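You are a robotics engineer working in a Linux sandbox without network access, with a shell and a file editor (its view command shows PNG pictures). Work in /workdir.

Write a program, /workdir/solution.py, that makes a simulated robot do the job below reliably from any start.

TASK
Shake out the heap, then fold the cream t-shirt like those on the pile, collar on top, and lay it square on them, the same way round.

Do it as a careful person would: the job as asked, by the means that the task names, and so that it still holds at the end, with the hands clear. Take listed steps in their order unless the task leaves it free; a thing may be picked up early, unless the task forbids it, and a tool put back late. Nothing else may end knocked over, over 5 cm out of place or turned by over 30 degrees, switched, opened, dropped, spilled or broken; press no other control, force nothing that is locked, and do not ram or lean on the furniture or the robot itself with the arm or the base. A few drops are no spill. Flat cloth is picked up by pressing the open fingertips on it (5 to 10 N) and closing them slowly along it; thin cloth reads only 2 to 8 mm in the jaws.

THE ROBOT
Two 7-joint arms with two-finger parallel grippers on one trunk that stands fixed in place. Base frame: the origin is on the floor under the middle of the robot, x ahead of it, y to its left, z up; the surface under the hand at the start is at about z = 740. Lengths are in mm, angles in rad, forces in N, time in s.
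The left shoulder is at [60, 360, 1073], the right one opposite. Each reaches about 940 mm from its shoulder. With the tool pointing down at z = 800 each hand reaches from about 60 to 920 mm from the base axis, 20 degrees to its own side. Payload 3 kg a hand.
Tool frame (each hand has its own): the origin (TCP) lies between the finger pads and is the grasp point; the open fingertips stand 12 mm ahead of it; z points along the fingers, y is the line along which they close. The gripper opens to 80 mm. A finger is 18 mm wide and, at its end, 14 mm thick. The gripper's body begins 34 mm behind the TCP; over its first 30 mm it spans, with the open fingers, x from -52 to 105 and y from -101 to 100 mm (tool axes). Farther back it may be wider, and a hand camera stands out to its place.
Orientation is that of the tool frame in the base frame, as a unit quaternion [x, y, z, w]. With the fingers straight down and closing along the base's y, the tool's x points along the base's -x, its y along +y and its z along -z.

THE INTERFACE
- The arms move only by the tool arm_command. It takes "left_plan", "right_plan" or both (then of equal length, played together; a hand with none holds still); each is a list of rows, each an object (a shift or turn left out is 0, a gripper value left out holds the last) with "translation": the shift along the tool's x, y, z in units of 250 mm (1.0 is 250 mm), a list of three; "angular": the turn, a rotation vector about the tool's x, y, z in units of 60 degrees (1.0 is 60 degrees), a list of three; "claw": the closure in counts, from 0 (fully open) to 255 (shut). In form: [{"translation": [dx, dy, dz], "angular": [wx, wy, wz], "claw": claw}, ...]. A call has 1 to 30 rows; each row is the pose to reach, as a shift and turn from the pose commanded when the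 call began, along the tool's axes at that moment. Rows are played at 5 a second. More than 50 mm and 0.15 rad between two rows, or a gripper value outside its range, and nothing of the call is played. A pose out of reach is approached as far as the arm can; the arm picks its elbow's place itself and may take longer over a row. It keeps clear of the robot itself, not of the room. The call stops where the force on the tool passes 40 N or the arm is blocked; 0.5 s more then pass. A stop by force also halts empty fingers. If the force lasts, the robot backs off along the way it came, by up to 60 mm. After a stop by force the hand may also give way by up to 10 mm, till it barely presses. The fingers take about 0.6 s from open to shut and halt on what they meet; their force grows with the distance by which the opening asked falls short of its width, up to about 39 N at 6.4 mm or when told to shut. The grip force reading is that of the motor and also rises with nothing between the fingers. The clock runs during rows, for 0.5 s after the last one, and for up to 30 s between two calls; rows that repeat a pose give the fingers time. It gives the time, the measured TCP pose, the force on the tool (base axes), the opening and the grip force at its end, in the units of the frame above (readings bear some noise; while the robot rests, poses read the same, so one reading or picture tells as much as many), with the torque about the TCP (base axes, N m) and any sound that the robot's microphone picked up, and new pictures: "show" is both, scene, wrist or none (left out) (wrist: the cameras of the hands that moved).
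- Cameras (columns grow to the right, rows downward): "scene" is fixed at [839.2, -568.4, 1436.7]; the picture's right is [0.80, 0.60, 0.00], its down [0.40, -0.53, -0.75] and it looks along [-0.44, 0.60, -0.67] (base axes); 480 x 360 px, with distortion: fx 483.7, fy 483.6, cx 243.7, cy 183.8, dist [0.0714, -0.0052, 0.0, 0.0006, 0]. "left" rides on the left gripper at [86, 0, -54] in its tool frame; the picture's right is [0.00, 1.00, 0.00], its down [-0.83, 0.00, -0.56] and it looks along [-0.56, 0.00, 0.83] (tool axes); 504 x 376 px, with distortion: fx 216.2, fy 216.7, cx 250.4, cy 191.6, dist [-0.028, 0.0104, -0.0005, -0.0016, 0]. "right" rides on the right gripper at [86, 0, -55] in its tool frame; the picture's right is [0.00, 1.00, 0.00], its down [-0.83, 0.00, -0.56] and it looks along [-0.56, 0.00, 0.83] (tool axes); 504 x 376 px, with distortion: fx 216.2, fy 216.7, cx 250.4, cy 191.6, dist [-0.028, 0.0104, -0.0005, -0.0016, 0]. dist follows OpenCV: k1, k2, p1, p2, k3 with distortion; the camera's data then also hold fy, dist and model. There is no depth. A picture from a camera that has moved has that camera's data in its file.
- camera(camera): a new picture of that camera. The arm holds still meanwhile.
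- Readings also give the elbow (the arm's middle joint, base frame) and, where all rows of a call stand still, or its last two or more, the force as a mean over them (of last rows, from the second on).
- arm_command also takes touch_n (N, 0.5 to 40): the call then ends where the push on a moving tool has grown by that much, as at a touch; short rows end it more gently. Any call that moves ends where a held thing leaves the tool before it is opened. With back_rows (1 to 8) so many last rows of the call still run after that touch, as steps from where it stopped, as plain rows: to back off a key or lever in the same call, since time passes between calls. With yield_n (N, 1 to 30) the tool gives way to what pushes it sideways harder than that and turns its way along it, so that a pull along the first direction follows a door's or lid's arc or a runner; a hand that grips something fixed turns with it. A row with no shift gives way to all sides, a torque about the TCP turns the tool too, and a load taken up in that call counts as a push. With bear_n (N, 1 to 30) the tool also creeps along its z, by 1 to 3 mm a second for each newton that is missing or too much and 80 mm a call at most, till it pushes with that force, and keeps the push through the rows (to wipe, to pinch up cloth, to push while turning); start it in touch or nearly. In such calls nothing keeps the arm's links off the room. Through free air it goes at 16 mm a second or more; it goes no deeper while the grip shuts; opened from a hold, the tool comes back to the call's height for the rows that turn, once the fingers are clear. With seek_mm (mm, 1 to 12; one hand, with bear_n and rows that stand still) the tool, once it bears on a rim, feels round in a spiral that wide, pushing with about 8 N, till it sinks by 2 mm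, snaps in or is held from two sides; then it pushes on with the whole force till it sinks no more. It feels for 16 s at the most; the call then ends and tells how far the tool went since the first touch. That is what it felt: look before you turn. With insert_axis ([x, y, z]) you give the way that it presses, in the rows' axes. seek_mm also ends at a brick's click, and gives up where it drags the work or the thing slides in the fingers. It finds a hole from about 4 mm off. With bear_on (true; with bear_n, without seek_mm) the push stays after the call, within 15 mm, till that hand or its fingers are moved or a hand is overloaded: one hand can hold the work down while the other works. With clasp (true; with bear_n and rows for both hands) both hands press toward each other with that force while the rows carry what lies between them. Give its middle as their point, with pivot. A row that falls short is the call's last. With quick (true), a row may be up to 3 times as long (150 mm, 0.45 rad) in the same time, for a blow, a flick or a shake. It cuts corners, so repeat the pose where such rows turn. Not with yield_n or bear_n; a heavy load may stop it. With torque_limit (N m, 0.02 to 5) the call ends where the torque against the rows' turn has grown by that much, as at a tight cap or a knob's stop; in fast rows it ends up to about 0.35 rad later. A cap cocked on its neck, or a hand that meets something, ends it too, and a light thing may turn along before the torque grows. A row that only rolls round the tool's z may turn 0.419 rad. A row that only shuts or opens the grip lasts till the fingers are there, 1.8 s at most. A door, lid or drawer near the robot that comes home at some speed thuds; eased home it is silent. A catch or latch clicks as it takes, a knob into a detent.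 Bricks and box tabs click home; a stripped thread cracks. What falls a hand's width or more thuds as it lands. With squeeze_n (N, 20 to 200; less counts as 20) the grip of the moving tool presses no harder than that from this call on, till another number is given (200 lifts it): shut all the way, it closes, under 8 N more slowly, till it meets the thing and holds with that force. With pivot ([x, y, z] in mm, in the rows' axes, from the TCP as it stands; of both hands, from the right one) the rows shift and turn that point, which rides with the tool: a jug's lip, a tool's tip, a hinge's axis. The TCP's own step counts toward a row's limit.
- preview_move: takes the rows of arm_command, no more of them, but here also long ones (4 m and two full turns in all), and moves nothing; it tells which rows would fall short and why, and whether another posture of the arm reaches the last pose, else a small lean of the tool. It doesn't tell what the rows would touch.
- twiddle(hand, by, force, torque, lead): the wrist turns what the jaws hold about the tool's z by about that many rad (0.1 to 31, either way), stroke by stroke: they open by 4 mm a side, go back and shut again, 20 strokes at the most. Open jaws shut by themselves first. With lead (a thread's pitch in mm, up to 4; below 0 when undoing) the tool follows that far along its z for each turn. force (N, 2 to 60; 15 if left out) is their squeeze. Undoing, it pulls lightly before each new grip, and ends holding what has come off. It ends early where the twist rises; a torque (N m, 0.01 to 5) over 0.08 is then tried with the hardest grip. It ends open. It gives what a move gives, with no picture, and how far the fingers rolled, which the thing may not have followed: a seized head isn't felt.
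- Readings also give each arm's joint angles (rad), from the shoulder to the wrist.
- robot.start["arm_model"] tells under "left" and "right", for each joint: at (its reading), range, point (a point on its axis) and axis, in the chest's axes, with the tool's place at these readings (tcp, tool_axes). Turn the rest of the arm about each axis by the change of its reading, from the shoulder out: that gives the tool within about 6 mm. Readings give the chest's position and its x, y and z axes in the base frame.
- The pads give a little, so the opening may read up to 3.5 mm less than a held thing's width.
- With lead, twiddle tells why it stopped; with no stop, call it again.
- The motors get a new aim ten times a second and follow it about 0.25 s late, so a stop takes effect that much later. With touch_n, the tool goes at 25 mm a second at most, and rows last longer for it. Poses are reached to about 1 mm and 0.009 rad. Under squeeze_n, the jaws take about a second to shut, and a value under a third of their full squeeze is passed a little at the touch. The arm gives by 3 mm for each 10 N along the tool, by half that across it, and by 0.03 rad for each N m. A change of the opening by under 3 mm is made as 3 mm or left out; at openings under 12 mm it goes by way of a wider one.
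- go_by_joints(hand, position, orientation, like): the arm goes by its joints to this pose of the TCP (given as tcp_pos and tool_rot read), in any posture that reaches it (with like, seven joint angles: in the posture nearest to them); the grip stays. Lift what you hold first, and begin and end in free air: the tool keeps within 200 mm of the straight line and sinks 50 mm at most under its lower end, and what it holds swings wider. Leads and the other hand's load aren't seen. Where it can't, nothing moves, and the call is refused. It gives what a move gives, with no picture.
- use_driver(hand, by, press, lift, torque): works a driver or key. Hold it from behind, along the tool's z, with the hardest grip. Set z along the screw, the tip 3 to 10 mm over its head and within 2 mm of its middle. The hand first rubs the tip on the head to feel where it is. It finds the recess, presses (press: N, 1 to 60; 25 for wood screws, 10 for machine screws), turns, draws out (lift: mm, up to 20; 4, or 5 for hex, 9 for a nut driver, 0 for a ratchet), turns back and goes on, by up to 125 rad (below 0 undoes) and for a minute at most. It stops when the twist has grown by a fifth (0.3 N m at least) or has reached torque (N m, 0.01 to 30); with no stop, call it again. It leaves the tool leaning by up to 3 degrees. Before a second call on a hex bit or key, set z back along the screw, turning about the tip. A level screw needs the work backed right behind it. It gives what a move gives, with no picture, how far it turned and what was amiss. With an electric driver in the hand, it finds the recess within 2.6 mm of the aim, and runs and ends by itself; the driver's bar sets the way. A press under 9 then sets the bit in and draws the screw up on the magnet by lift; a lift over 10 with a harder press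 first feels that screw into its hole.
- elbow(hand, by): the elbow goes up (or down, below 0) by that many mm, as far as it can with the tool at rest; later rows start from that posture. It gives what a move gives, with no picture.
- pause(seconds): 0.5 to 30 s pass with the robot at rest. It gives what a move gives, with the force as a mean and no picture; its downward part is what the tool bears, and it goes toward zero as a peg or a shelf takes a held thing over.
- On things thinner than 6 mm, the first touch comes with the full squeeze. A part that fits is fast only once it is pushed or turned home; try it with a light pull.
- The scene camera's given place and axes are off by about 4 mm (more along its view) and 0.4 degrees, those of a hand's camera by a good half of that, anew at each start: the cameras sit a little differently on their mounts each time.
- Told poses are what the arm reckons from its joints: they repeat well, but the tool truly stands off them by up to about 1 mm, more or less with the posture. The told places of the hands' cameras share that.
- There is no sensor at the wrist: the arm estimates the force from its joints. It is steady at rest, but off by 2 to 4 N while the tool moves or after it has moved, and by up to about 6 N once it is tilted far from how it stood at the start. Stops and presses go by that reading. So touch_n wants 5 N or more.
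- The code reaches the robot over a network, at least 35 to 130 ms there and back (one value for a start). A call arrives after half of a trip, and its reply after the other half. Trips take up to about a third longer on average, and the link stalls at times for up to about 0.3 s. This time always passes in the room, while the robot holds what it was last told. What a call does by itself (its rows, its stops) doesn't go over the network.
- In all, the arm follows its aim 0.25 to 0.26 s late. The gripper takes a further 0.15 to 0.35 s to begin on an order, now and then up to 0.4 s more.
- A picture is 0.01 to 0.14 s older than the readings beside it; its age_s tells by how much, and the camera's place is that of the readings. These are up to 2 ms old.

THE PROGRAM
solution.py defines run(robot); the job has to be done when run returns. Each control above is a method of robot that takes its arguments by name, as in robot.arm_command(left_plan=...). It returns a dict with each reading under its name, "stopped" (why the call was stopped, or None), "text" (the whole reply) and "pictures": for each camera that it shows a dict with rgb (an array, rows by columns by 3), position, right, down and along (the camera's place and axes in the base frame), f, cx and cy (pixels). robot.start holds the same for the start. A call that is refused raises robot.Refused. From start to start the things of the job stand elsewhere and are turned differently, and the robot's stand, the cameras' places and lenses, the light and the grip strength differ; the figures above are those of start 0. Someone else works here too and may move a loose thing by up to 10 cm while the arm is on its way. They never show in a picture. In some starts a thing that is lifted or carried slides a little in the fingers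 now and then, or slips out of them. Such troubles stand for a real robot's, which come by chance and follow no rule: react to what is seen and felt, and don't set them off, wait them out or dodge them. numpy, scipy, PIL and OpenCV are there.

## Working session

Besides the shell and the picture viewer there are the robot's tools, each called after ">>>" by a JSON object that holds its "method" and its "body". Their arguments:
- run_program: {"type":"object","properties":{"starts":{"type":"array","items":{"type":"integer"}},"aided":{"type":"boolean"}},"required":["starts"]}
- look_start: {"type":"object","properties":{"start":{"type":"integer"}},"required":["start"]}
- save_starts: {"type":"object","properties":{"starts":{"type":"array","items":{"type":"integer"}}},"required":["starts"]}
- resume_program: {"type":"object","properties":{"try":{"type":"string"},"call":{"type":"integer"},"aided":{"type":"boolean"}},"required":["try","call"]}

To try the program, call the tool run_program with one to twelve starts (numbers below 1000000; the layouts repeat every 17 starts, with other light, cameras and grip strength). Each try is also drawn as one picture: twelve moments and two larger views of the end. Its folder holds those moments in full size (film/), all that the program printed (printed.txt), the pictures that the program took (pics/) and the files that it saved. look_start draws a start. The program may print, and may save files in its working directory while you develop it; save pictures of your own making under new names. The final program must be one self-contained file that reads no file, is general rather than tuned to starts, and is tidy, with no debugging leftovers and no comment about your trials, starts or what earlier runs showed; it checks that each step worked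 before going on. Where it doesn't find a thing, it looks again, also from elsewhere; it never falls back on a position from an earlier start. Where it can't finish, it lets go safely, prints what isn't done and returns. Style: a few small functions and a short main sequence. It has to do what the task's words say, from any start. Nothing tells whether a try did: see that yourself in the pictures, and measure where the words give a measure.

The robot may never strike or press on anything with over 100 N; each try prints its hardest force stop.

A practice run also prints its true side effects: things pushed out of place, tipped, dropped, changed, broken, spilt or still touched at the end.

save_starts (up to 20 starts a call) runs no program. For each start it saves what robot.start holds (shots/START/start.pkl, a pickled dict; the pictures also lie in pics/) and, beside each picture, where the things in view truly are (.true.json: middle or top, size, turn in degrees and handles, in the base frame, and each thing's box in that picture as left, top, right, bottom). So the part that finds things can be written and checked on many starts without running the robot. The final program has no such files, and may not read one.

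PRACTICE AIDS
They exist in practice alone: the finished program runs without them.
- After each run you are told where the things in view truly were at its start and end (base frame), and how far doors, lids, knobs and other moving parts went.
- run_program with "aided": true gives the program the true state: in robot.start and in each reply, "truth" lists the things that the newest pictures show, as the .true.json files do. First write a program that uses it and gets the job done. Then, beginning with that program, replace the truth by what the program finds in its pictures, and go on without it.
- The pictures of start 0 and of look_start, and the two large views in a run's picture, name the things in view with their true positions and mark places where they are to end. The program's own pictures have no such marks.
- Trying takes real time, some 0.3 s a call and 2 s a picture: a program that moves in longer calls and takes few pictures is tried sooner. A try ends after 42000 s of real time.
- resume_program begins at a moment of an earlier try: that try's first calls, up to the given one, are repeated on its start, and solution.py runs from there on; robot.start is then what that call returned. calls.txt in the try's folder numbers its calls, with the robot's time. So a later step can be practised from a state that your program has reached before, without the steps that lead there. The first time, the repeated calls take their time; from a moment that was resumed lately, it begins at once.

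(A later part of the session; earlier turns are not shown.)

```bash
cd /workdir; for n in 82 14 201; do echo $n; grep -E 'left_tcp_pos|left_joint angles|left_elbow' runs/013_start$n/text.txt | paste - - - | sed 's/left_tcp_pos://; s/left_joint angles://; s/left_elbow://' | uniq | cut -c1-150; done
```

```text
82
 [439.8, 296.4, 870.4]	 [0.106, -0.059, 0.059, 2.777, 0.017, 0.424, -0.005]	 [123.0, 348.0, 1393.0]
 [437.8, 282.3, 856.3]	 [0.124, -0.01, 0.079, 2.773, 0.009, 0.379, 0.04]	 [136.9, 343.8, 1390.1]
 [558.8, 191.6, 1389.9]	 [0.37, -0.026, -0.183, 1.316, 0.342, 1.772, -1.304]	 [134.0, 348.0, 1391.0]
 [560.6, 208.2, 1390.1]	 [0.353, -0.023, -0.201, 1.307, 0.351, 1.794, -1.332]	 [135.0, 349.9, 1391.0]
 [559.9, 208.5, 1389.6]	 [0.34, -0.024, -0.19, 1.311, 0.351, 1.792, -1.332]	 [133.9, 350.0, 1391.0]
 [731.7, 206.5, 1345.9]	 [0.223, 0.567, -0.185, 0.606, 0.379, 1.768, -1.381]	 [296.0, 322.1, 1296.1]
 [732.1, 206.8, 1346.6]	 [0.218, 0.578, -0.183, 0.581, 0.38, 1.778, -1.377]	 [298.1, 322.9, 1293.0]
 [732.0, 206.7, 1347.9]	 [0.211, 0.62, -0.195, 0.506, 0.398, 1.813, -1.368]	 [307.1, 323.0, 1283.1]
 [417.9, -152.6, 868.5]	 [1.04, 0.499, -0.082, 1.927, 0.058, 0.721, 0.925]	 [179.0, 171.0, 1311.2]
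 [415.9, -136.0, 857.0]	 [1.028, 0.487, -0.082, 1.986, 0.058, 0.674, 0.911]	 [179.9, 175.0, 1313.9]
 [416.4, -130.5, 897.5]	 [0.983, 0.339, -0.024, 2.318, 0.105, 0.014, 0.86]	 [163.0, 208.9, 1344.0]
 [416.9, -130.2, 897.1]	 [0.984, 0.339, -0.026, 2.318, 0.105, 0.016, 0.86]	 [163.0, 208.9, 1344.0]
 [416.7, -130.5, 897.1]	 [0.984, 0.339, -0.026, 2.318, 0.103, 0.017, 0.86]	 [163.0, 208.9, 1344.0]
 [416.4, 105.7, 885.5]	 [0.833, 0.023, -0.211, 2.608, 0.009, 0.508, 0.613]	 [131.9, 306.9, 1386.9]
 [416.5, 105.7, 886.0]	 [0.831, 0.023, -0.211, 2.608, 0.007, 0.508, 0.613]	 [131.9, 306.9, 1386.9]
 [430.6, 249.4, 1200.3]	 [0.756, -0.471, -0.389, 2.147, -0.105, 1.6, 0.428]	 [26.1, 435.0, 1389.0]
 [600.0, 510.3, 1249.8]	 [0.581, 0.021, -0.864, 1.592, 0.019, 1.541, -0.286]	 [145.0, 378.9, 1388.2]
 [599.9, 510.3, 1249.8]	 [0.581, 0.021, -0.864, 1.592, 0.019, 1.541, -0.286]	 [145.0, 378.9, 1388.2]
 [716.6, 370.9, 1000.4]	 [0.585, 0.492, -0.707, 1.707, 0.356, 1.075, -0.236]	 [260.0, 292.0, 1321.9]
 [715.2, 254.0, 869.1]	 [0.665, 0.688, -0.574, 1.745, 0.476, 0.848, -0.126]	 [288.0, 237.9, 1273.0]
 [715.4, 240.9, 857.3]	 [0.668, 0.712, -0.555, 1.731, 0.483, 0.833, -0.106]	 [291.0, 232.9, 1266.0]
 [714.6, 149.2, 872.8]	 [0.881, 0.836, -0.658, 1.532, 0.276, 1.016, 0.222]	 [276.2, 178.0, 1236.9]
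 [714.9, 149.4, 873.8]	 [0.881, 0.834, -0.658, 1.532, 0.274, 1.018, 0.22]	 [276.2, 178.0, 1236.9]
 [430.3, 250.2, 1199.5]	 [1.121, -0.583, -0.651, 2.147, -0.253, 1.63, 0.581]	 [53.1, 488.9, 1373.0]
 [291.7, 173.9, 874.2]	 [1.637, -0.565, -1.227, 2.913, -0.684, 0.742, -0.485]	 [146.8, 500.0, 1355.2]
 [317.2, 176.6, 860.0]	 [1.752, -0.473, -1.368, 2.855, -0.644, 0.674, -0.562]	 [163.2, 472.9, 1362.0]
 [686.5, 177.2, 882.0]	 [2.576, -0.988, -2.093, 1.606, -0.67, 1.194, -0.946]	 [340.1, 453.1, 1213.0]
 [686.6, 177.5, 883.5]	 [2.574, -0.986, -2.091, 1.606, -0.67, 1.196, -0.944]	 [340.1, 453.1, 1213.0]
 [500.3, 250.4, 1180.9]	 [1.318, -0.412, -0.918, 2.0, -0.246, 1.566, 0.49]	 [103.0, 454.8, 1382.7]
 [513.6, 172.5, 876.2]	 [2.201, -0.555, -1.913, 2.421, -0.723, 0.607, -0.733]	 [235.0, 468.0, 1327.1]
 [538.6, 174.8, 862.1]	 [2.293, -0.618, -2.014, 2.337, -0.764, 0.623, -0.73]	 [256.0, 470.0, 1310.1]
 [715.2, 173.9, 1170.3]	 [2.58, -0.709, -1.897, 1.278, -0.546, 1.518, -1.0]	 [292.1, 414.0, 1296.1]
 [687.6, -16.5, 1170.4]	 [2.857, -1.028, -1.573, 1.183, -1.014, 1.522, -0.513]	 [343.0, 357.0, 1235.9]
 [686.0, -18.6, 1170.3]	 [2.857, -1.026, -1.573, 1.187, -1.012, 1.52, -0.511]	 [343.0, 355.9, 1236.2]
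 [686.3, -18.5, 1171.4]	 [2.861, -1.025, -1.574, 1.183, -1.012, 1.522, -0.508]	 [343.0, 355.8, 1236.9]
 [686.0, -17.6, 1172.9]	 [2.857, -1.004, -1.597, 1.185, -0.983, 1.51, -0.515]	 [340.0, 356.1, 1241.0]
14
 [439.0, 295.7, 869.9]	 [0.077, -0.059, 0.094, 2.779, 0.007, 0.422, 0.007]	 [121.9, 347.0, 1393.1]
 [437.4, 282.6, 856.7]	 [0.091, -0.012, 0.112, 2.775, -0.005, 0.377, 0.052]	 [137.1, 343.7, 1389.9]
 [562.2, 196.2, 1390.6]	 [0.339, -0.014, -0.166, 1.297, 0.353, 1.784, -1.312]	 [137.1, 347.1, 1390.0]
 [560.3, 208.0, 1389.7]	 [0.328, -0.028, -0.176, 1.316, 0.353, 1.787, -1.33]	 [133.2, 350.1, 1390.8]
 [559.4, 208.1, 1389.5]	 [0.318, -0.03, -0.166, 1.319, 0.353, 1.785, -1.332]	 [133.2, 350.1, 1390.8]
 [730.4, 205.2, 1347.0]	 [0.213, 0.569, -0.159, 0.595, 0.363, 1.775, -1.377]	 [296.1, 321.9, 1295.0]
 [731.7, 205.3, 1346.3]	 [0.204, 0.595, -0.155, 0.55, 0.365, 1.794, -1.372]	 [302.1, 323.0, 1289.1]
 [731.3, 205.3, 1349.1]	 [0.199, 0.614, -0.15, 0.508, 0.367, 1.81, -1.365]	 [307.1, 323.1, 1283.8]
 [416.4, -151.7, 867.8]	 [1.031, 0.496, -0.072, 1.936, 0.051, 0.714, 0.932]	 [179.9, 172.0, 1312.1]
 [416.3, -136.1, 857.3]	 [1.018, 0.485, -0.072, 1.988, 0.052, 0.67, 0.915]	 [181.0, 176.0, 1314.0]
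 [415.7, -131.5, 896.8]	 [0.986, 0.34, -0.028, 2.316, 0.093, 0.021, 0.871]	 [162.9, 208.8, 1343.0]
 [416.2, -131.4, 896.6]	 [0.984, 0.34, -0.028, 2.314, 0.093, 0.021, 0.871]	 [162.9, 208.8, 1343.0]
 [416.0, -131.5, 896.7]	 [0.984, 0.34, -0.026, 2.314, 0.093, 0.023, 0.871]	 [162.9, 208.8, 1343.0]
 [417.4, 106.2, 885.3]	 [0.824, 0.024, -0.204, 2.606, 0.012, 0.511, 0.609]	 [132.8, 305.9, 1387.1]
 [417.4, 106.3, 886.2]	 [0.824, 0.023, -0.204, 2.606, 0.012, 0.513, 0.609]	 [132.2, 307.0, 1387.0]
 [430.7, 248.9, 1200.8]	 [0.74, -0.473, -0.375, 2.15, -0.099, 1.599, 0.422]	 [25.1, 432.9, 1389.1]
 [600.1, 509.3, 1250.3]	 [0.572, 0.017, -0.85, 1.593, 0.01, 1.538, -0.281]	 [144.1, 380.2, 1388.1]
 [599.8, 509.2, 1250.4]	 [0.572, 0.016, -0.85, 1.593, 0.009, 1.538, -0.279]	 [144.1, 380.2, 1388.1]
 [715.3, 369.9, 999.8]	 [0.571, 0.482, -0.684, 1.714, 0.339, 1.07, -0.225]	 [259.2, 293.9, 1322.9]
 [716.2, 254.1, 871.3]	 [0.653, 0.682, -0.56, 1.738, 0.461, 0.852, -0.115]	 [288.1, 241.2, 1274.1]
 [714.9, 240.4, 856.7]	 [0.658, 0.707, -0.541, 1.733, 0.469, 0.831, -0.094]	 [291.0, 235.1, 1266.9]
 [714.5, 149.5, 872.8]	 [0.874, 0.824, -0.644, 1.546, 0.257, 0.995, 0.229]	 [275.0, 179.1, 1239.0]
 [714.5, 149.1, 873.9]	 [0.876, 0.822, -0.646, 1.546, 0.257, 0.997, 0.23]	 [275.1, 180.0, 1240.1]
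 [433.2, 250.1, 1201.3]	 [1.101, -0.56, -0.646, 2.133, -0.234, 1.632, 0.562]	 [53.8, 482.9, 1376.2]
 [292.4, 176.3, 873.6]	 [1.599, -0.534, -1.189, 2.922, -0.644, 0.714, -0.517]	 [140.2, 492.0, 1361.0]
 [317.0, 176.3, 859.8]	 [1.728, -0.433, -1.33, 2.864, -0.586, 0.644, -0.599]	 [157.1, 461.0, 1367.9]
 [664.4, 174.6, 1321.7]	 [2.714, -0.611, -1.874, 0.913, -0.504, 1.873, -1.014]	 [276.0, 371.9, 1317.8]
 [659.1, 40.1, 1335.7]	 [2.855, -0.735, -1.655, 0.932, -0.724, 1.684, -0.7]	 [291.0, 342.1, 1303.2]
 [657.7, 32.6, 1334.5]	 [2.859, -0.735, -1.655, 0.944, -0.726, 1.667, -0.682]	 [291.1, 341.0, 1303.0]
 [657.6, 32.7, 1335.5]	 [2.864, -0.761, -1.613, 0.934, -0.773, 1.686, -0.67]	 [294.0, 341.0, 1299.9]
 [656.7, 31.9, 1335.7]	 [2.862, -0.759, -1.611, 0.937, -0.771, 1.684, -0.668]	 [294.0, 341.0, 1299.9]
201
 [389.4, 304.5, 870.4]	 [0.073, -0.192, 0.108, 2.936, 0.051, 0.396, -0.03]	 [78.8, 350.1, 1399.3]
 [388.7, 290.1, 856.5]	 [0.087, -0.131, 0.138, 2.929, 0.047, 0.342, 0.023]	 [97.8, 345.0, 1397.1]
 [561.4, 236.8, 1390.0]	 [0.375, -0.038, -0.274, 1.325, 0.347, 1.803, -1.381]	 [130.9, 355.9, 1391.9]
 [559.4, 250.8, 1389.7]	 [0.361, -0.049, -0.286, 1.335, 0.346, 1.81, -1.403]	 [127.8, 359.1, 1393.0]
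 [559.1, 250.8, 1389.9]	 [0.356, -0.045, -0.281, 1.328, 0.346, 1.819, -1.41]	 [128.8, 358.9, 1391.9]
 [741.1, 249.4, 1341.3]	 [0.15, 0.651, -0.211, 0.461, 0.407, 1.843, -1.424]	 [315.9, 339.0, 1274.9]
 [740.6, 249.3, 1342.0]	 [0.15, 0.641, -0.201, 0.476, 0.398, 1.836, -1.424]	 [313.0, 338.1, 1278.0]
 [739.9, 249.9, 1342.5]	 [0.141, 0.658, -0.197, 0.442, 0.4, 1.852, -1.419]	 [317.1, 340.1, 1273.1]
 [416.1, -154.2, 870.8]	 [0.991, 0.494, -0.028, 1.93, 0.014, 0.717, 0.956]	 [184.0, 174.9, 1311.8]
 [416.3, -136.1, 857.4]	 [0.976, 0.482, -0.028, 1.991, 0.016, 0.665, 0.937]	 [185.2, 179.1, 1314.9]
 [416.4, -130.2, 896.6]	 [0.941, 0.339, 0.009, 2.321, 0.051, 0.012, 0.899]	 [167.0, 211.9, 1343.9]
 [416.8, -130.0, 896.5]	 [0.942, 0.339, 0.007, 2.32, 0.051, 0.014, 0.901]	 [167.0, 211.9, 1343.9]
 [416.7, -130.2, 896.5]	 [0.942, 0.34, 0.007, 2.32, 0.051, 0.014, 0.901]	 [166.9, 212.0, 1342.8]
 [417.1, 105.8, 885.9]	 [0.768, 0.026, -0.148, 2.601, 0.01, 0.52, 0.613]	 [133.0, 305.8, 1387.0]
 [417.0, 106.1, 886.8]	 [0.768, 0.023, -0.148, 2.602, 0.009, 0.522, 0.613]	 [132.0, 306.9, 1387.1]
 [428.5, 249.9, 1199.1]	 [0.684, -0.473, -0.333, 2.164, -0.086, 1.587, 0.398]	 [18.9, 428.2, 1390.2]
 [599.1, 510.4, 1250.7]	 [0.473, 0.01, -0.749, 1.597, 0.005, 1.536, -0.274]	 [142.0, 381.1, 1388.2]
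 [599.1, 510.4, 1250.8]	 [0.473, 0.01, -0.749, 1.597, 0.005, 1.536, -0.274]	 [142.0, 381.1, 1388.2]
 [715.4, 369.4, 999.4]	 [0.527, 0.464, -0.628, 1.717, 0.307, 1.061, -0.202]	 [258.1, 300.9, 1326.1]
 [714.6, 253.1, 870.5]	 [0.614, 0.665, -0.513, 1.747, 0.422, 0.841, -0.091]	 [288.9, 248.0, 1276.9]
 [715.8, 241.5, 858.1]	 [0.614, 0.691, -0.494, 1.733, 0.429, 0.826, -0.08]	 [293.1, 243.8, 1270.0]
 [714.8, 148.5, 872.7]	 [0.841, 0.812, -0.6, 1.538, 0.209, 1.0, 0.26]	 [279.1, 184.9, 1240.9]
 [714.8, 149.2, 873.6]	 [0.841, 0.81, -0.602, 1.539, 0.208, 1.002, 0.26]	 [278.9, 184.9, 1242.0]
 [430.5, 250.9, 1199.6]	 [1.04, -0.559, -0.6, 2.152, -0.216, 1.613, 0.538]	 [45.0, 478.1, 1376.9]
 [291.6, 175.6, 875.4]	 [1.536, -0.476, -1.091, 2.927, -0.529, 0.693, -0.588]	 [128.9, 474.1, 1371.0]
 [317.5, 176.2, 859.9]	 [1.681, -0.368, -1.253, 2.868, -0.469, 0.623, -0.675]	 [148.1, 441.0, 1377.0]
 [686.2, 176.5, 882.0]	 [2.628, -0.918, -2.18, 1.614, -0.578, 1.152, -0.99]	 [337.1, 438.0, 1227.1]
 [686.3, 176.7, 883.3]	 [2.628, -0.918, -2.178, 1.613, -0.576, 1.157, -0.99]	 [337.0, 437.9, 1227.9]
 [501.4, 252.1, 1179.9]	 [2.143, 0.483, -2.142, 1.988, 0.389, 1.618, -0.119]	 [60.1, 232.1, 1373.9]
 [713.9, 174.6, 875.9]	 [2.606, -0.92, -2.183, 1.674, -0.73, 0.937, -0.918]	 [334.9, 445.1, 1226.9]
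 [682.3, 173.5, 863.0]	 [2.566, -0.864, -2.189, 1.817, -0.744, 0.852, -0.871]	 [324.0, 450.9, 1242.0]
 [524.6, 175.4, 1140.8]	 [1.625, -0.557, -1.098, 2.124, -0.393, 1.237, -0.874]	 [141.0, 491.0, 1361.0]
 [398.5, -272.0, 1139.9]	 [1.728, 0.63, -0.965, 1.292, 0.579, 1.353, -0.564]	 [92.1, 127.9, 1301.1]
 [589.3, -232.4, 915.8]	 [1.134, 1.061, -0.658, 0.991, 0.88, 1.246, -0.888]	 [236.0, 102.1, 1169.9]
 [589.7, -232.7, 916.3]	 [1.134, 1.061, -0.658, 0.991, 0.88, 1.246, -0.888]	 [236.0, 103.1, 1169.9]
 [450.5, -90.8, 1180.3]	 [1.808, 0.447, -1.262, 1.497, 0.517, 1.655, 0.555]	 [99.1, 187.0, 1347.3]
```

```bash
cd /workdir; ls; ls dev runs; cat dev/base.py
```

```text
__pycache__
dev
log.txt
mont.py
pics
runs
shots
solution.py
start0
dev:
aid.py
base.py
dry.py
e1.py
e2.py
e3.py
e4.py
e5.py
e6.py
kin.py
mkvar.py
mock.py
tops.py
tv.py
var.py
vis.py

runs:
002_start1
003_start0
004_start11
004_start14
004_start6
004_start9
005_start11
005_start13
005_start14
005_start15
005_start2
005_start4
005_start6
005_start9
008_start14
008_start16
008_start18
008_start31
008_start48
008_start50
008_start52
008_start65
008_start82
008_start84
008_start86
008_start99
009_start14
009_start31
010_start14
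011_start31
013_start14
013_start201
013_start48
013_start65
013_start82
import time
import numpy as np
import cv2
from scipy.spatial.transform import Rotation as Rot

HANDS = ("left", "right")
SIDE = {"left": 1, "right": -1}
DOWN = Rot.from_quat([0, 1, 0, 0])
_LOG = open("log.txt", "w")
_TXT = open("text.txt", "w")
def log(*a): print(*a, file=_LOG, flush=True)

def vec(*a): return np.array(a, float)
def heading(d): return np.degrees(np.arctan2(d[1],d[0]))
def wrap(a,mid,span=360): return (a-mid+span/2)%span+mid-span/2
def way(deg): return vec(np.cos(np.radians(deg)), np.sin(np.radians(deg)))

def tool(yaw=0.0, lean=0.0, towards=0.0):
    return np.r_[yaw, lean * way(towards)]

def rotation(t):
    return Rot.from_rotvec([t[2], -t[1], 0], degrees=True) * Rot.from_euler("z", t[0], degrees=True) * DOWN

def mid_yaw(h, p):
    return heading(vec(p[0] - 60, p[1] - 360 * SIDE[h])) - 45 * SIDE[h]

def within_reach(h, p, t):
    d = p - vec(60, 360 * SIDE[h], 1073)
    t = np.array(t, float)
    for _ in range(70):
        z = rotation(t).apply([0, 0, 1])
        wrist = np.hypot(d @ z - 210, np.linalg.norm(np.cross(d, z)) - 88)
        if 238 <= wrist <= 695:
            break
        t[1:] += way(heading(d)) * (1 if wrist > 695 else -1)
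    return t

class Arms:
    def __init__(self, robot):
        self.robot = robot
        self.last = robot.start
        self.claw = {h: (0 if robot.start[h + "_width"] > 70 else 255 if robot.start[h + "_width"] < 15 else int(255*(1-robot.start[h + "_width"]/80))) for h in HANDS}
    def pos(self, h): return np.array(self.last[h + "_tcp_pos"], float)
    def rot(self, h): return Rot.from_quat(self.last[h + "_tool_rot"])
    def att(self, h):
        z = self.rot(h).apply([0, 0, 1])
        t = tool(0, np.degrees(np.arccos(np.clip(-z[2], -1, 1))), heading(z))
        t[0] = wrap(-np.degrees((rotation(t).inv() * self.rot(h)).as_rotvec()[2]), mid_yaw(h, self.pos(h)))
        return t
    def rows(self, h, poses):
        p0, r0 = self.pos(h), self.rot(h)
        return [{"translation": (r0.inv().apply(p - p0) / 250).tolist(),
                 "angular": ((r0.inv() * rotation(r)).as_rotvec() / np.radians(60)).tolist(), "claw": int(c)} for p, r, c in poses]
    def play(self, paths, **opt):
        n = len(next(iter(paths.values())))
        for i in range(0, n, 30):
            plans = {h + "_plan": self.rows(h, p[i:i + 30]) for h, p in paths.items()}
            t=time.time()
            self.last = self.robot.arm_command(**plans, **opt)
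            for h, p in paths.items(): self.claw[h] = p[i:i + 30][-1][2]
            log(f"[{self.last['clock']:.1f} r{time.time()-t:.0f}]", *[f"{h[0]} {self.pos(h).round().astype(int).tolist()} w{self.last[h+'_width']} g{self.last[h+'_finger_force']} f{self.last[h+'_contact_force']}" for h in paths], (self.last["stopped"] or '')[:90], *[l for l in self.last["text"].split("\n") if "reach" in l or "short" in l or ":" not in l])
            print(self.last["text"][:1500],"\n----",file=_TXT,flush=True)
            if self.last["stopped"] or any(np.linalg.norm(self.pos(h)-p[i:i+30][-1][0])>25 for h,p in paths.items()): break
        return self.last
    def go(self, step=47.0, turn=0.135, hold=0, soft=False, **kw):
        goals = {h: kw.pop(h) for h in HANDS if h in kw}
        goals = {h: (g if isinstance(g, list) else [g]) for h, g in goals.items()}
        ways = {h: [np.r_[self.pos(h), self.att(h), self.claw[h]]] for h in goals}
        marks = [0.0]
        for k in range(max(len(g) for g in goals.values())):
            cost = 1e-3
            for h, g in goals.items():
                a = ways[h][-1]; b = a.copy()
                p, r, c = (tuple(g[min(k, len(g) - 1)]) + (None, None))[:3]
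                if p is not None: b[:3] = p
                if r is not None: b[3:6] = r
                if c is not None: b[6] = c
                if p is not None: b[3:6] = within_reach(h, b[:3], b[3:6])
                ways[h].append(b)
                R = [rotation(t) for t in np.linspace(a[3:6], b[3:6], 9)]
                cost = max(cost, np.linalg.norm(b[:3] - a[:3]) / step, 8 * max((u.inv() * v).magnitude() for u, v in zip(R, R[1:])) / turn)
            marks.append(marks[-1] + cost)
        n = int(np.ceil(marks[-1]))
        w = np.r_[0.35, 0.7, np.ones(max(n - 2, 0)), 0.65, 0.3] if soft else np.ones(n)
        at = np.r_[np.cumsum(w) / w.sum() * marks[-1], [marks[-1]] * hold]
        paths = {}
        for h, way_ in ways.items():
            P = np.stack([np.interp(at, marks, col) for col in np.array(way_).T], 1)
            paths[h] = [(p[:3], p[3:6], round(p[6])) for p in P]
        return self.play(paths, **kw)
    def see(self, cam):
        r = self.robot.camera(camera=cam)
        log('pic', cam)
        if 'truth' in r:
            self.truth = r['truth']
        return r["pictures"][cam]
```

```bash
cd /workdir; cat dev/aid.py dev/var.py dev/e6.py
```

```text
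def shirt(A, cam=None):
    if cam: A.see(cam)
    T = getattr(A,'truth',[]) if cam else A.robot.start['truth']
    for t in T:
        if t['name']=='cream t-shirt':
            log('TRUTH',*[np.array(c).astype(int).tolist() for c in t['own_corners']+[t['neck']]],t['lies_open'],t['top_z'])
            A.known=t
            return t
    log('TRUTH none')
    return A.known
VAR={(515.4, 361.5, 1078.3): (14, 70, 'scoop', 'tip', 25, 'R'), (576.4, 344.5, 1079.4): (31, 100, 'scoop', 'tip', 25, 'R'), (585.7, 337.5, 1054.8): (48, 100, 'ridge', 'tip', 0, 'R'), (513.8, 418.6, 1050.4): (65, 100, 'scoop', 'pit', 0, 'R'), (415.7, 343.5, 1083.8): (82, 70, 'scoop', 'tip', 25, 'Q'), (517.1, 349.6, 1023.2): (99, 100, 'scoop', 'tip', 0, 'Q'), (511.4, 375.2, 1034.6): (116, 85, 'scoop', 'tip', 25, 'Q'), (538.1, 442.2, 1089.7): (133, 70, 'scoop', 'tip', 0, 'Q2'), (438.2, 348.9, 1083.6): (150, 100, 'scoop', 'tip', 25, 'Q2'), (535.1, 305.4, 1022.7): (167, 70, 'scoop', 'pit', 0, 'Q2'), (499.4, 369.3, 1090.8): (184, 85, 'scoop', 'tip', 25, 'V'), (438.7, 373.7, 1076.0): (201, 120, 'scoop', 'tip', 25, 'Q2')}
def U(d): d=np.array(d,float)[:2]; return d/np.linalg.norm(d)
def P3(p,z): return vec(p[0],p[1],z)
def perp(d): return vec(-d[1],d[0])
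def tag(A,t): log('==',t); A.robot.label=t
def mocked(A): return getattr(A.robot,'mock',False) is True
def truth(A,cam,guess):
    if mocked(A): return [np.array(g,float) for g in guess]
    t=shirt(A,cam)
    return [np.array(c) for c in t['own_corners']+[t['neck']]]
def claw(w): return int(255*(1-w/80))
def scoop(A,spots,z=757,force=7,gap=10,high=830,also={}):
    # spots: hand -> (edge point, outward normal, bite, attitude)
    A.go(**{h:[(P3(e-o*(b-gap)/2,high),t,claw(b+gap)),(P3(e-o*(b-gap)/2,z+13),None)] for h,(e,o,b,t) in spots.items()},**also)
    F=[0,0,0,0,.25,.5,.75,1]
    A.play({h:[(P3(e-o*((b-gap)/2*(1-f)+(b-3)*f),z+(5 if i==0 else 0)),A.att(h),claw((b+gap)*(1-f))) for i,f in enumerate(F)] for h,(e,o,b,t) in spots.items()},bear_n=force)
def release(A,hands,width=30):
    A.go(**{h:(A.pos(h)+vec(0,0,1),None,claw(width)) for h in hands},hold=1)
def look(A,x,y,guess,z=1150):
    A.go(**{h:[(A.pos(h)+vec(0,0,60),None),([x,y+SIDE[h]*160,z],tool(0,10,180),0)] for h in HANDS})
    for h in HANDS: c=truth(A,h,guess)
    return c
def shake(A,hands,d,n=2):
    A.play({h:[(A.pos(h)+k*np.array(d),A.att(h),255) for k in [.5,.5,-.5,-.5]*n+[0,0]] for h in hands},quick=True)
def arc(p,q,hgt,z1,t0,t1,n=6,z0=757):
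    return [(P3(p[:2]+(q[:2]-p[:2])*(1-np.cos(a))/2,z0+(z1-z0)*a/np.pi+hgt*np.sin(a)),t0+(t1-t0)*a/np.pi) for a in np.linspace(0,np.pi,n+1)[1:]]
def pair(c,E,half,out=8,fwd=0):
    # both hands side by side, closing along E; c is (x,y,z)
    return {h:(c+P3(perp(E)*SIDE[h]*half,0),np.r_[heading(E)-90*SIDE[h],-perp(E)*SIDE[h]*out+E*fwd]) for h in HANDS}
def low(h,p,yaw):
    d=p[:2]-vec(60,360*SIDE[h]); return tool(yaw,np.clip((np.linalg.norm(d)-450)/6,0,32),heading(d))
def seq(*hs): return {h:[k[h] for k in hs] for h in hs[0]}
def run(robot):
    A = Arms(robot)
    n,sd,sg,vg,el,vc=VAR[tuple(robot.start['left_tcp_pos'])]
    log('VARIANT',n,sd,sg,vg,el,vc)
    s=1; home,away='left','right'; X=vec(1,0)
    x0=235; yh=-150; yc=90
    t = shirt(A)
    pile=[t for t in robot.start['truth'] if 'folded' in t['name'] and t['centre'][2]>760]
    pile=pile[0] if pile else {'centre':[544,-327,771],'yaw':-78}
    c3, nk = np.array(t['own_corners'][3]), np.array(t['neck'])
    d=U(nk-c3); yaw=heading(d)+8; g=c3[:2]+d*10
    yaw=min(yaw,mid_yaw(home,g)+140)
    H=vec(470,s*60,1520)
    def sidepose(tip,dist,off,lean): return (tip+vec(off,-s*dist,0),tool(90*s,lean,90*s))
    tag(A,'heap')
    A.go(**{home:[(P3(g,850),tool(yaw),80),(P3(g,770),None)],away:([400,-s*330,1100],tool(90*s,50,90*s))})
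    A.go(**{home:(P3(g,756),None)})
    A.go(**{home:(None,None,255)})
    RH=tool(-90*s,55,-40*s)
    A.go(**{home:[(P3(g,950),None),(H,RH)],away:sidepose(H-vec(0,0,490),300,-110,75)},soft=True)
    shake(A,[home],(0,0,-110),1)
    tag(A,'air')
    G=[H-vec(0,0,490)]*5
    c=truth(A,away,G)
    tip=c[1]+vec(0,0,20)
    A.go(**{away:[sidepose(tip,150,40,90),sidepose(tip,70,0,100),sidepose(tip,-8,0,100)]},soft=True)
    A.go(**{away:(None,None,255)})
    tag(A,'diag')
    ym=yh+s*240; xh=x0+370
    def hold(x,z,y0,y1,lean=15,dx=0,dz=0,tw=0): return {away:([x,y0,z],tool(90*s+tw*s,lean,90*s)),home:([x+dx,y1,z+dz],tool(-90*s-tw*s,lean,-90*s))}
    w=257
    A.go(**seq(hold(xh-50,1100,ym-s*190,ym+s*190,50,dz=150),hold(xh,1090,ym-s*240,ym+s*240,20),hold(x0+490,1050,ym-s*w,ym+s*w),hold(x0+130,775,ym-s*w,ym+s*w,10)),soft=True)
    release(A,HANDS,40)
    c=look(A,400,130,[[0,0,0],[0,0,0],[654,-29,0],[351,369,0],[559,237,0]],1100)
    tag(A,'shoulders')
    nk=c[4][:2]
    d3,d2=way(171),way(-71)
    e3,e2=nk+vec(-49,56)+d3*sd,nk+vec(39,-25)+d2*sd
    if sg=='scoop':
        scoop(A,{'left':(e3,-perp(d3),25,tool(-9)),'right':(e2,perp(d2),25,tool(109))})
        yl,yr=-90,90
    else:
        scoop(A,{'left':(e3+perp(d3)*13+d3*18,d3,20,tool(81)),'right':(e2-perp(d2)*13+d2*18,d2,20,tool(199-180))},gap=18)
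        yl,yr=0,0
    half=58+sd*0.86-12
    def sh(x,z,hw,out=12,fwd=0): return {h:(vec(x,yc+SIDE[h]*hw,z),np.r_[y,fwd,-SIDE[h]*out]) for h,y in (('left',yl),('right',yr))}
    A.go(**seq({h:(A.pos(h)+vec(0,0,120),None) for h in HANDS},sh(560,1290,half-3,20)),soft=True)
    A.go(**sh(560,1290,half+12,20),step=8,touch_n=5)
    half=abs(A.pos('left')[1]-A.pos('right')[1])/2-3; log('half',half)
    shake(A,HANDS,(80,0,0))
    c=truth(A,'scene',G)
    xs=325
    A.go(**seq(sh(790,1230,half),sh(780,1160,half),sh(xs+50,785,half,8),sh(xs,768,half,8,10)),soft=True,step=45)
    release(A,HANDS)
    FL=[[735,yc-170,0],[735,yc+170,0],[416,yc+253,0],[416,yc-253,0],[275,yc,0]]
    c=look(A,430,yc,FL)
    m=(c[0]+c[1])[:2]/2; T=U(c[4][:2]-m); Lc=np.linalg.norm(c[4][:2]-m); log('L',Lc,'W',np.linalg.norm(c[0]-c[1]))
    if np.linalg.norm(c[0]-c[1])<250 or Lc<380: log('not flat'); return
    top=c[4][:2]+T*14; half=105
    for hem,slv in ((0,3),(1,2)):
        tag(A,'side')
        u=perp(T); u*=np.sign(u@(c[hem][:2]-m))
        far,near=('left','right') if u[1]>0 else ('right','left')
        e0=c[hem][:2]+T*20
        if vg=='tip': e1,b1,gp,p1=c[slv][:2],30,10,top-T*156+u*226
        else: e1,b1,gp=top-T*140+u*185,28,10; p1=e1-u*25
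        # cameras away from each other
        t0=tool(heading(-T))
        scoop(A,{near:(e1,u,b1,t0)},also={far:(vec(600,yc+SIDE[far]*420,1150),t0)})
        q0=e0-u*19; r0=(q0-top)@u-half; r1=(p1-top)@u-half
        A.go(**{near:(P3(p1-u*5,797),low(near,p1,t0[0])),far:(P3(e0+u*110,900),t0)})
        scoop(A,{far:(e0,u,22,t0)},high=815)
        ways={far:arc(q0,q0-2*r0*u,0.85*r0,773 if el else 768,t0,np.r_[t0[0],u*el*0.6],z0=762)}
        ways[near]=[(P3(q,max(q[2],800) if i<3 else q[2]),low(near,q,t0[0])*(1 if el or i<5 else vec(1,0,0))) for i,(q,_) in enumerate(arc(p1,p1-2*r1*u,0.85*r1,785 if el else 772,t0,t0,z0=762))]
        A.go(**ways,step=35,soft=True)
        release(A,HANDS,25)
        gc=[g.copy() for g in c]
        for i in (hem,slv): gc[i][:2]-=2*((gc[i][:2]-top)@u-half)*u
        c=look(A,430,yc,gc,z=1100)
    tag(A,'collar')
    E=-T; top=c[4][:2]+T*14; hem=(c[0]+c[1])[:2]/2; hem=top+E*((hem-top)@E); hw=86
    P=pair(P3(top+E*15,0),E,hw)
    scoop(A,{h:(p[:2],T,44,t) for h,(p,t) in P.items()},z=760)
    p=top+E*56
    pc=np.array(pile['centre'][:2]); F=way(pile['yaw']+90)
    def on(e,z,fwd=0,hw=hw): return pair(P3(pc+F*e,z),F,hw,8,fwd)
    if vc=='R':
        A.go(**seq(*[pair(P3(p+E*a,z),E,hw) for a,z in ((15,850),(80,980),(200,1100),(330,1190),(370,1260))]),soft=True)
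        A.go(**on(123,1260),soft=True,hold=2)
        truth(A,'scene',c)
        A.go(**seq(on(123,1205),on(-105,1000),on(-60,975),on(10,910),on(50,850,-8),on(66,815,-15)),soft=True,step=35)
    else:
        q=hem+E*(8-56); r=(q-p)@E/2
        A.go(**seq(*[pair(w,E,hw,8,t[1]) for w,t in arc(p,q,0.85*r,782,vec(0,0,0),vec(0,-12,0),8,762)]),soft=True,step=40)
        release(A,HANDS,30)
        c=look(A,500,yc,[c[0],c[1],c[2],c[3],P3(hem,0)],z=1080)
        tag(A,'carry')
        spine=(c[4][:2]+E*14+hem)/2-E*((hem-top)@E/2)
        spine=top+E*((spine-top)@E); log('spine',spine)
        if vc=='Q':
            scoop(A,{h:(p[:2],T,36,t) for h,(p,t) in pair(P3(spine,0),E,84).items()},z=763,gap=18,force=8)
            A.go(**seq(*[pair(P3(spine+E*a,z),E,84) for a,z in ((40,830),(100,930),(190,1010),(210,1070))]),soft=True)
            A.go(**on(132,1070,hw=84),soft=True,hold=2)
            truth(A,'scene',c)
            A.go(**seq(on(132,1005,hw=84),on(-75,825,hw=84),on(-92,815,12,hw=84)),soft=True,step=35)
        elif vc=='Q2':
            scoop(A,{h:(p[:2],E,56,t) for h,(p,t) in pair(P3(hem,0),E,84).items()},z=763,gap=14,force=8)
            A.go(**seq(*[pair(P3(hem-E*a,z),E,84) for a,z in ((60,830),(110,910),(190,980),(210,1040))]),soft=True)
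            A.go(**on(-130,1040,hw=84),soft=True,hold=2)
            truth(A,'scene',c)
            A.go(**seq(on(-130,975,hw=84),on(45,825,hw=84),on(64,815,-12,hw=84)),soft=True,step=35)
        else:
            A.go(left=([400,420,1150],tool(-45),0))
            scoop(A,{'right':(spine,T,36,tool(heading(E)+90))},z=763,gap=18,force=8)
            A.go(right=[(P3(spine+E*a,z),None) for a,z in ((40,830),(100,930),(190,1010),(210,1070))],soft=True)
            A.go(right=(P3(pc+F*132,1070),tool(heading(F)+90)),left=(P3(pc+vec(-20,430),1000),tool(-90,50,-90)),soft=True,hold=2)
            truth(A,'left',c)
            A.go(right=[(P3(pc+F*132,1005),None),(P3(pc-F*75,825),None),(P3(pc-F*92,815),None)],soft=True,step=35)
    tag(A,'end')
    release(A,HANDS if vc!='V' else ['right'],40)
    look(A,450,-250,c,z=1080)
```

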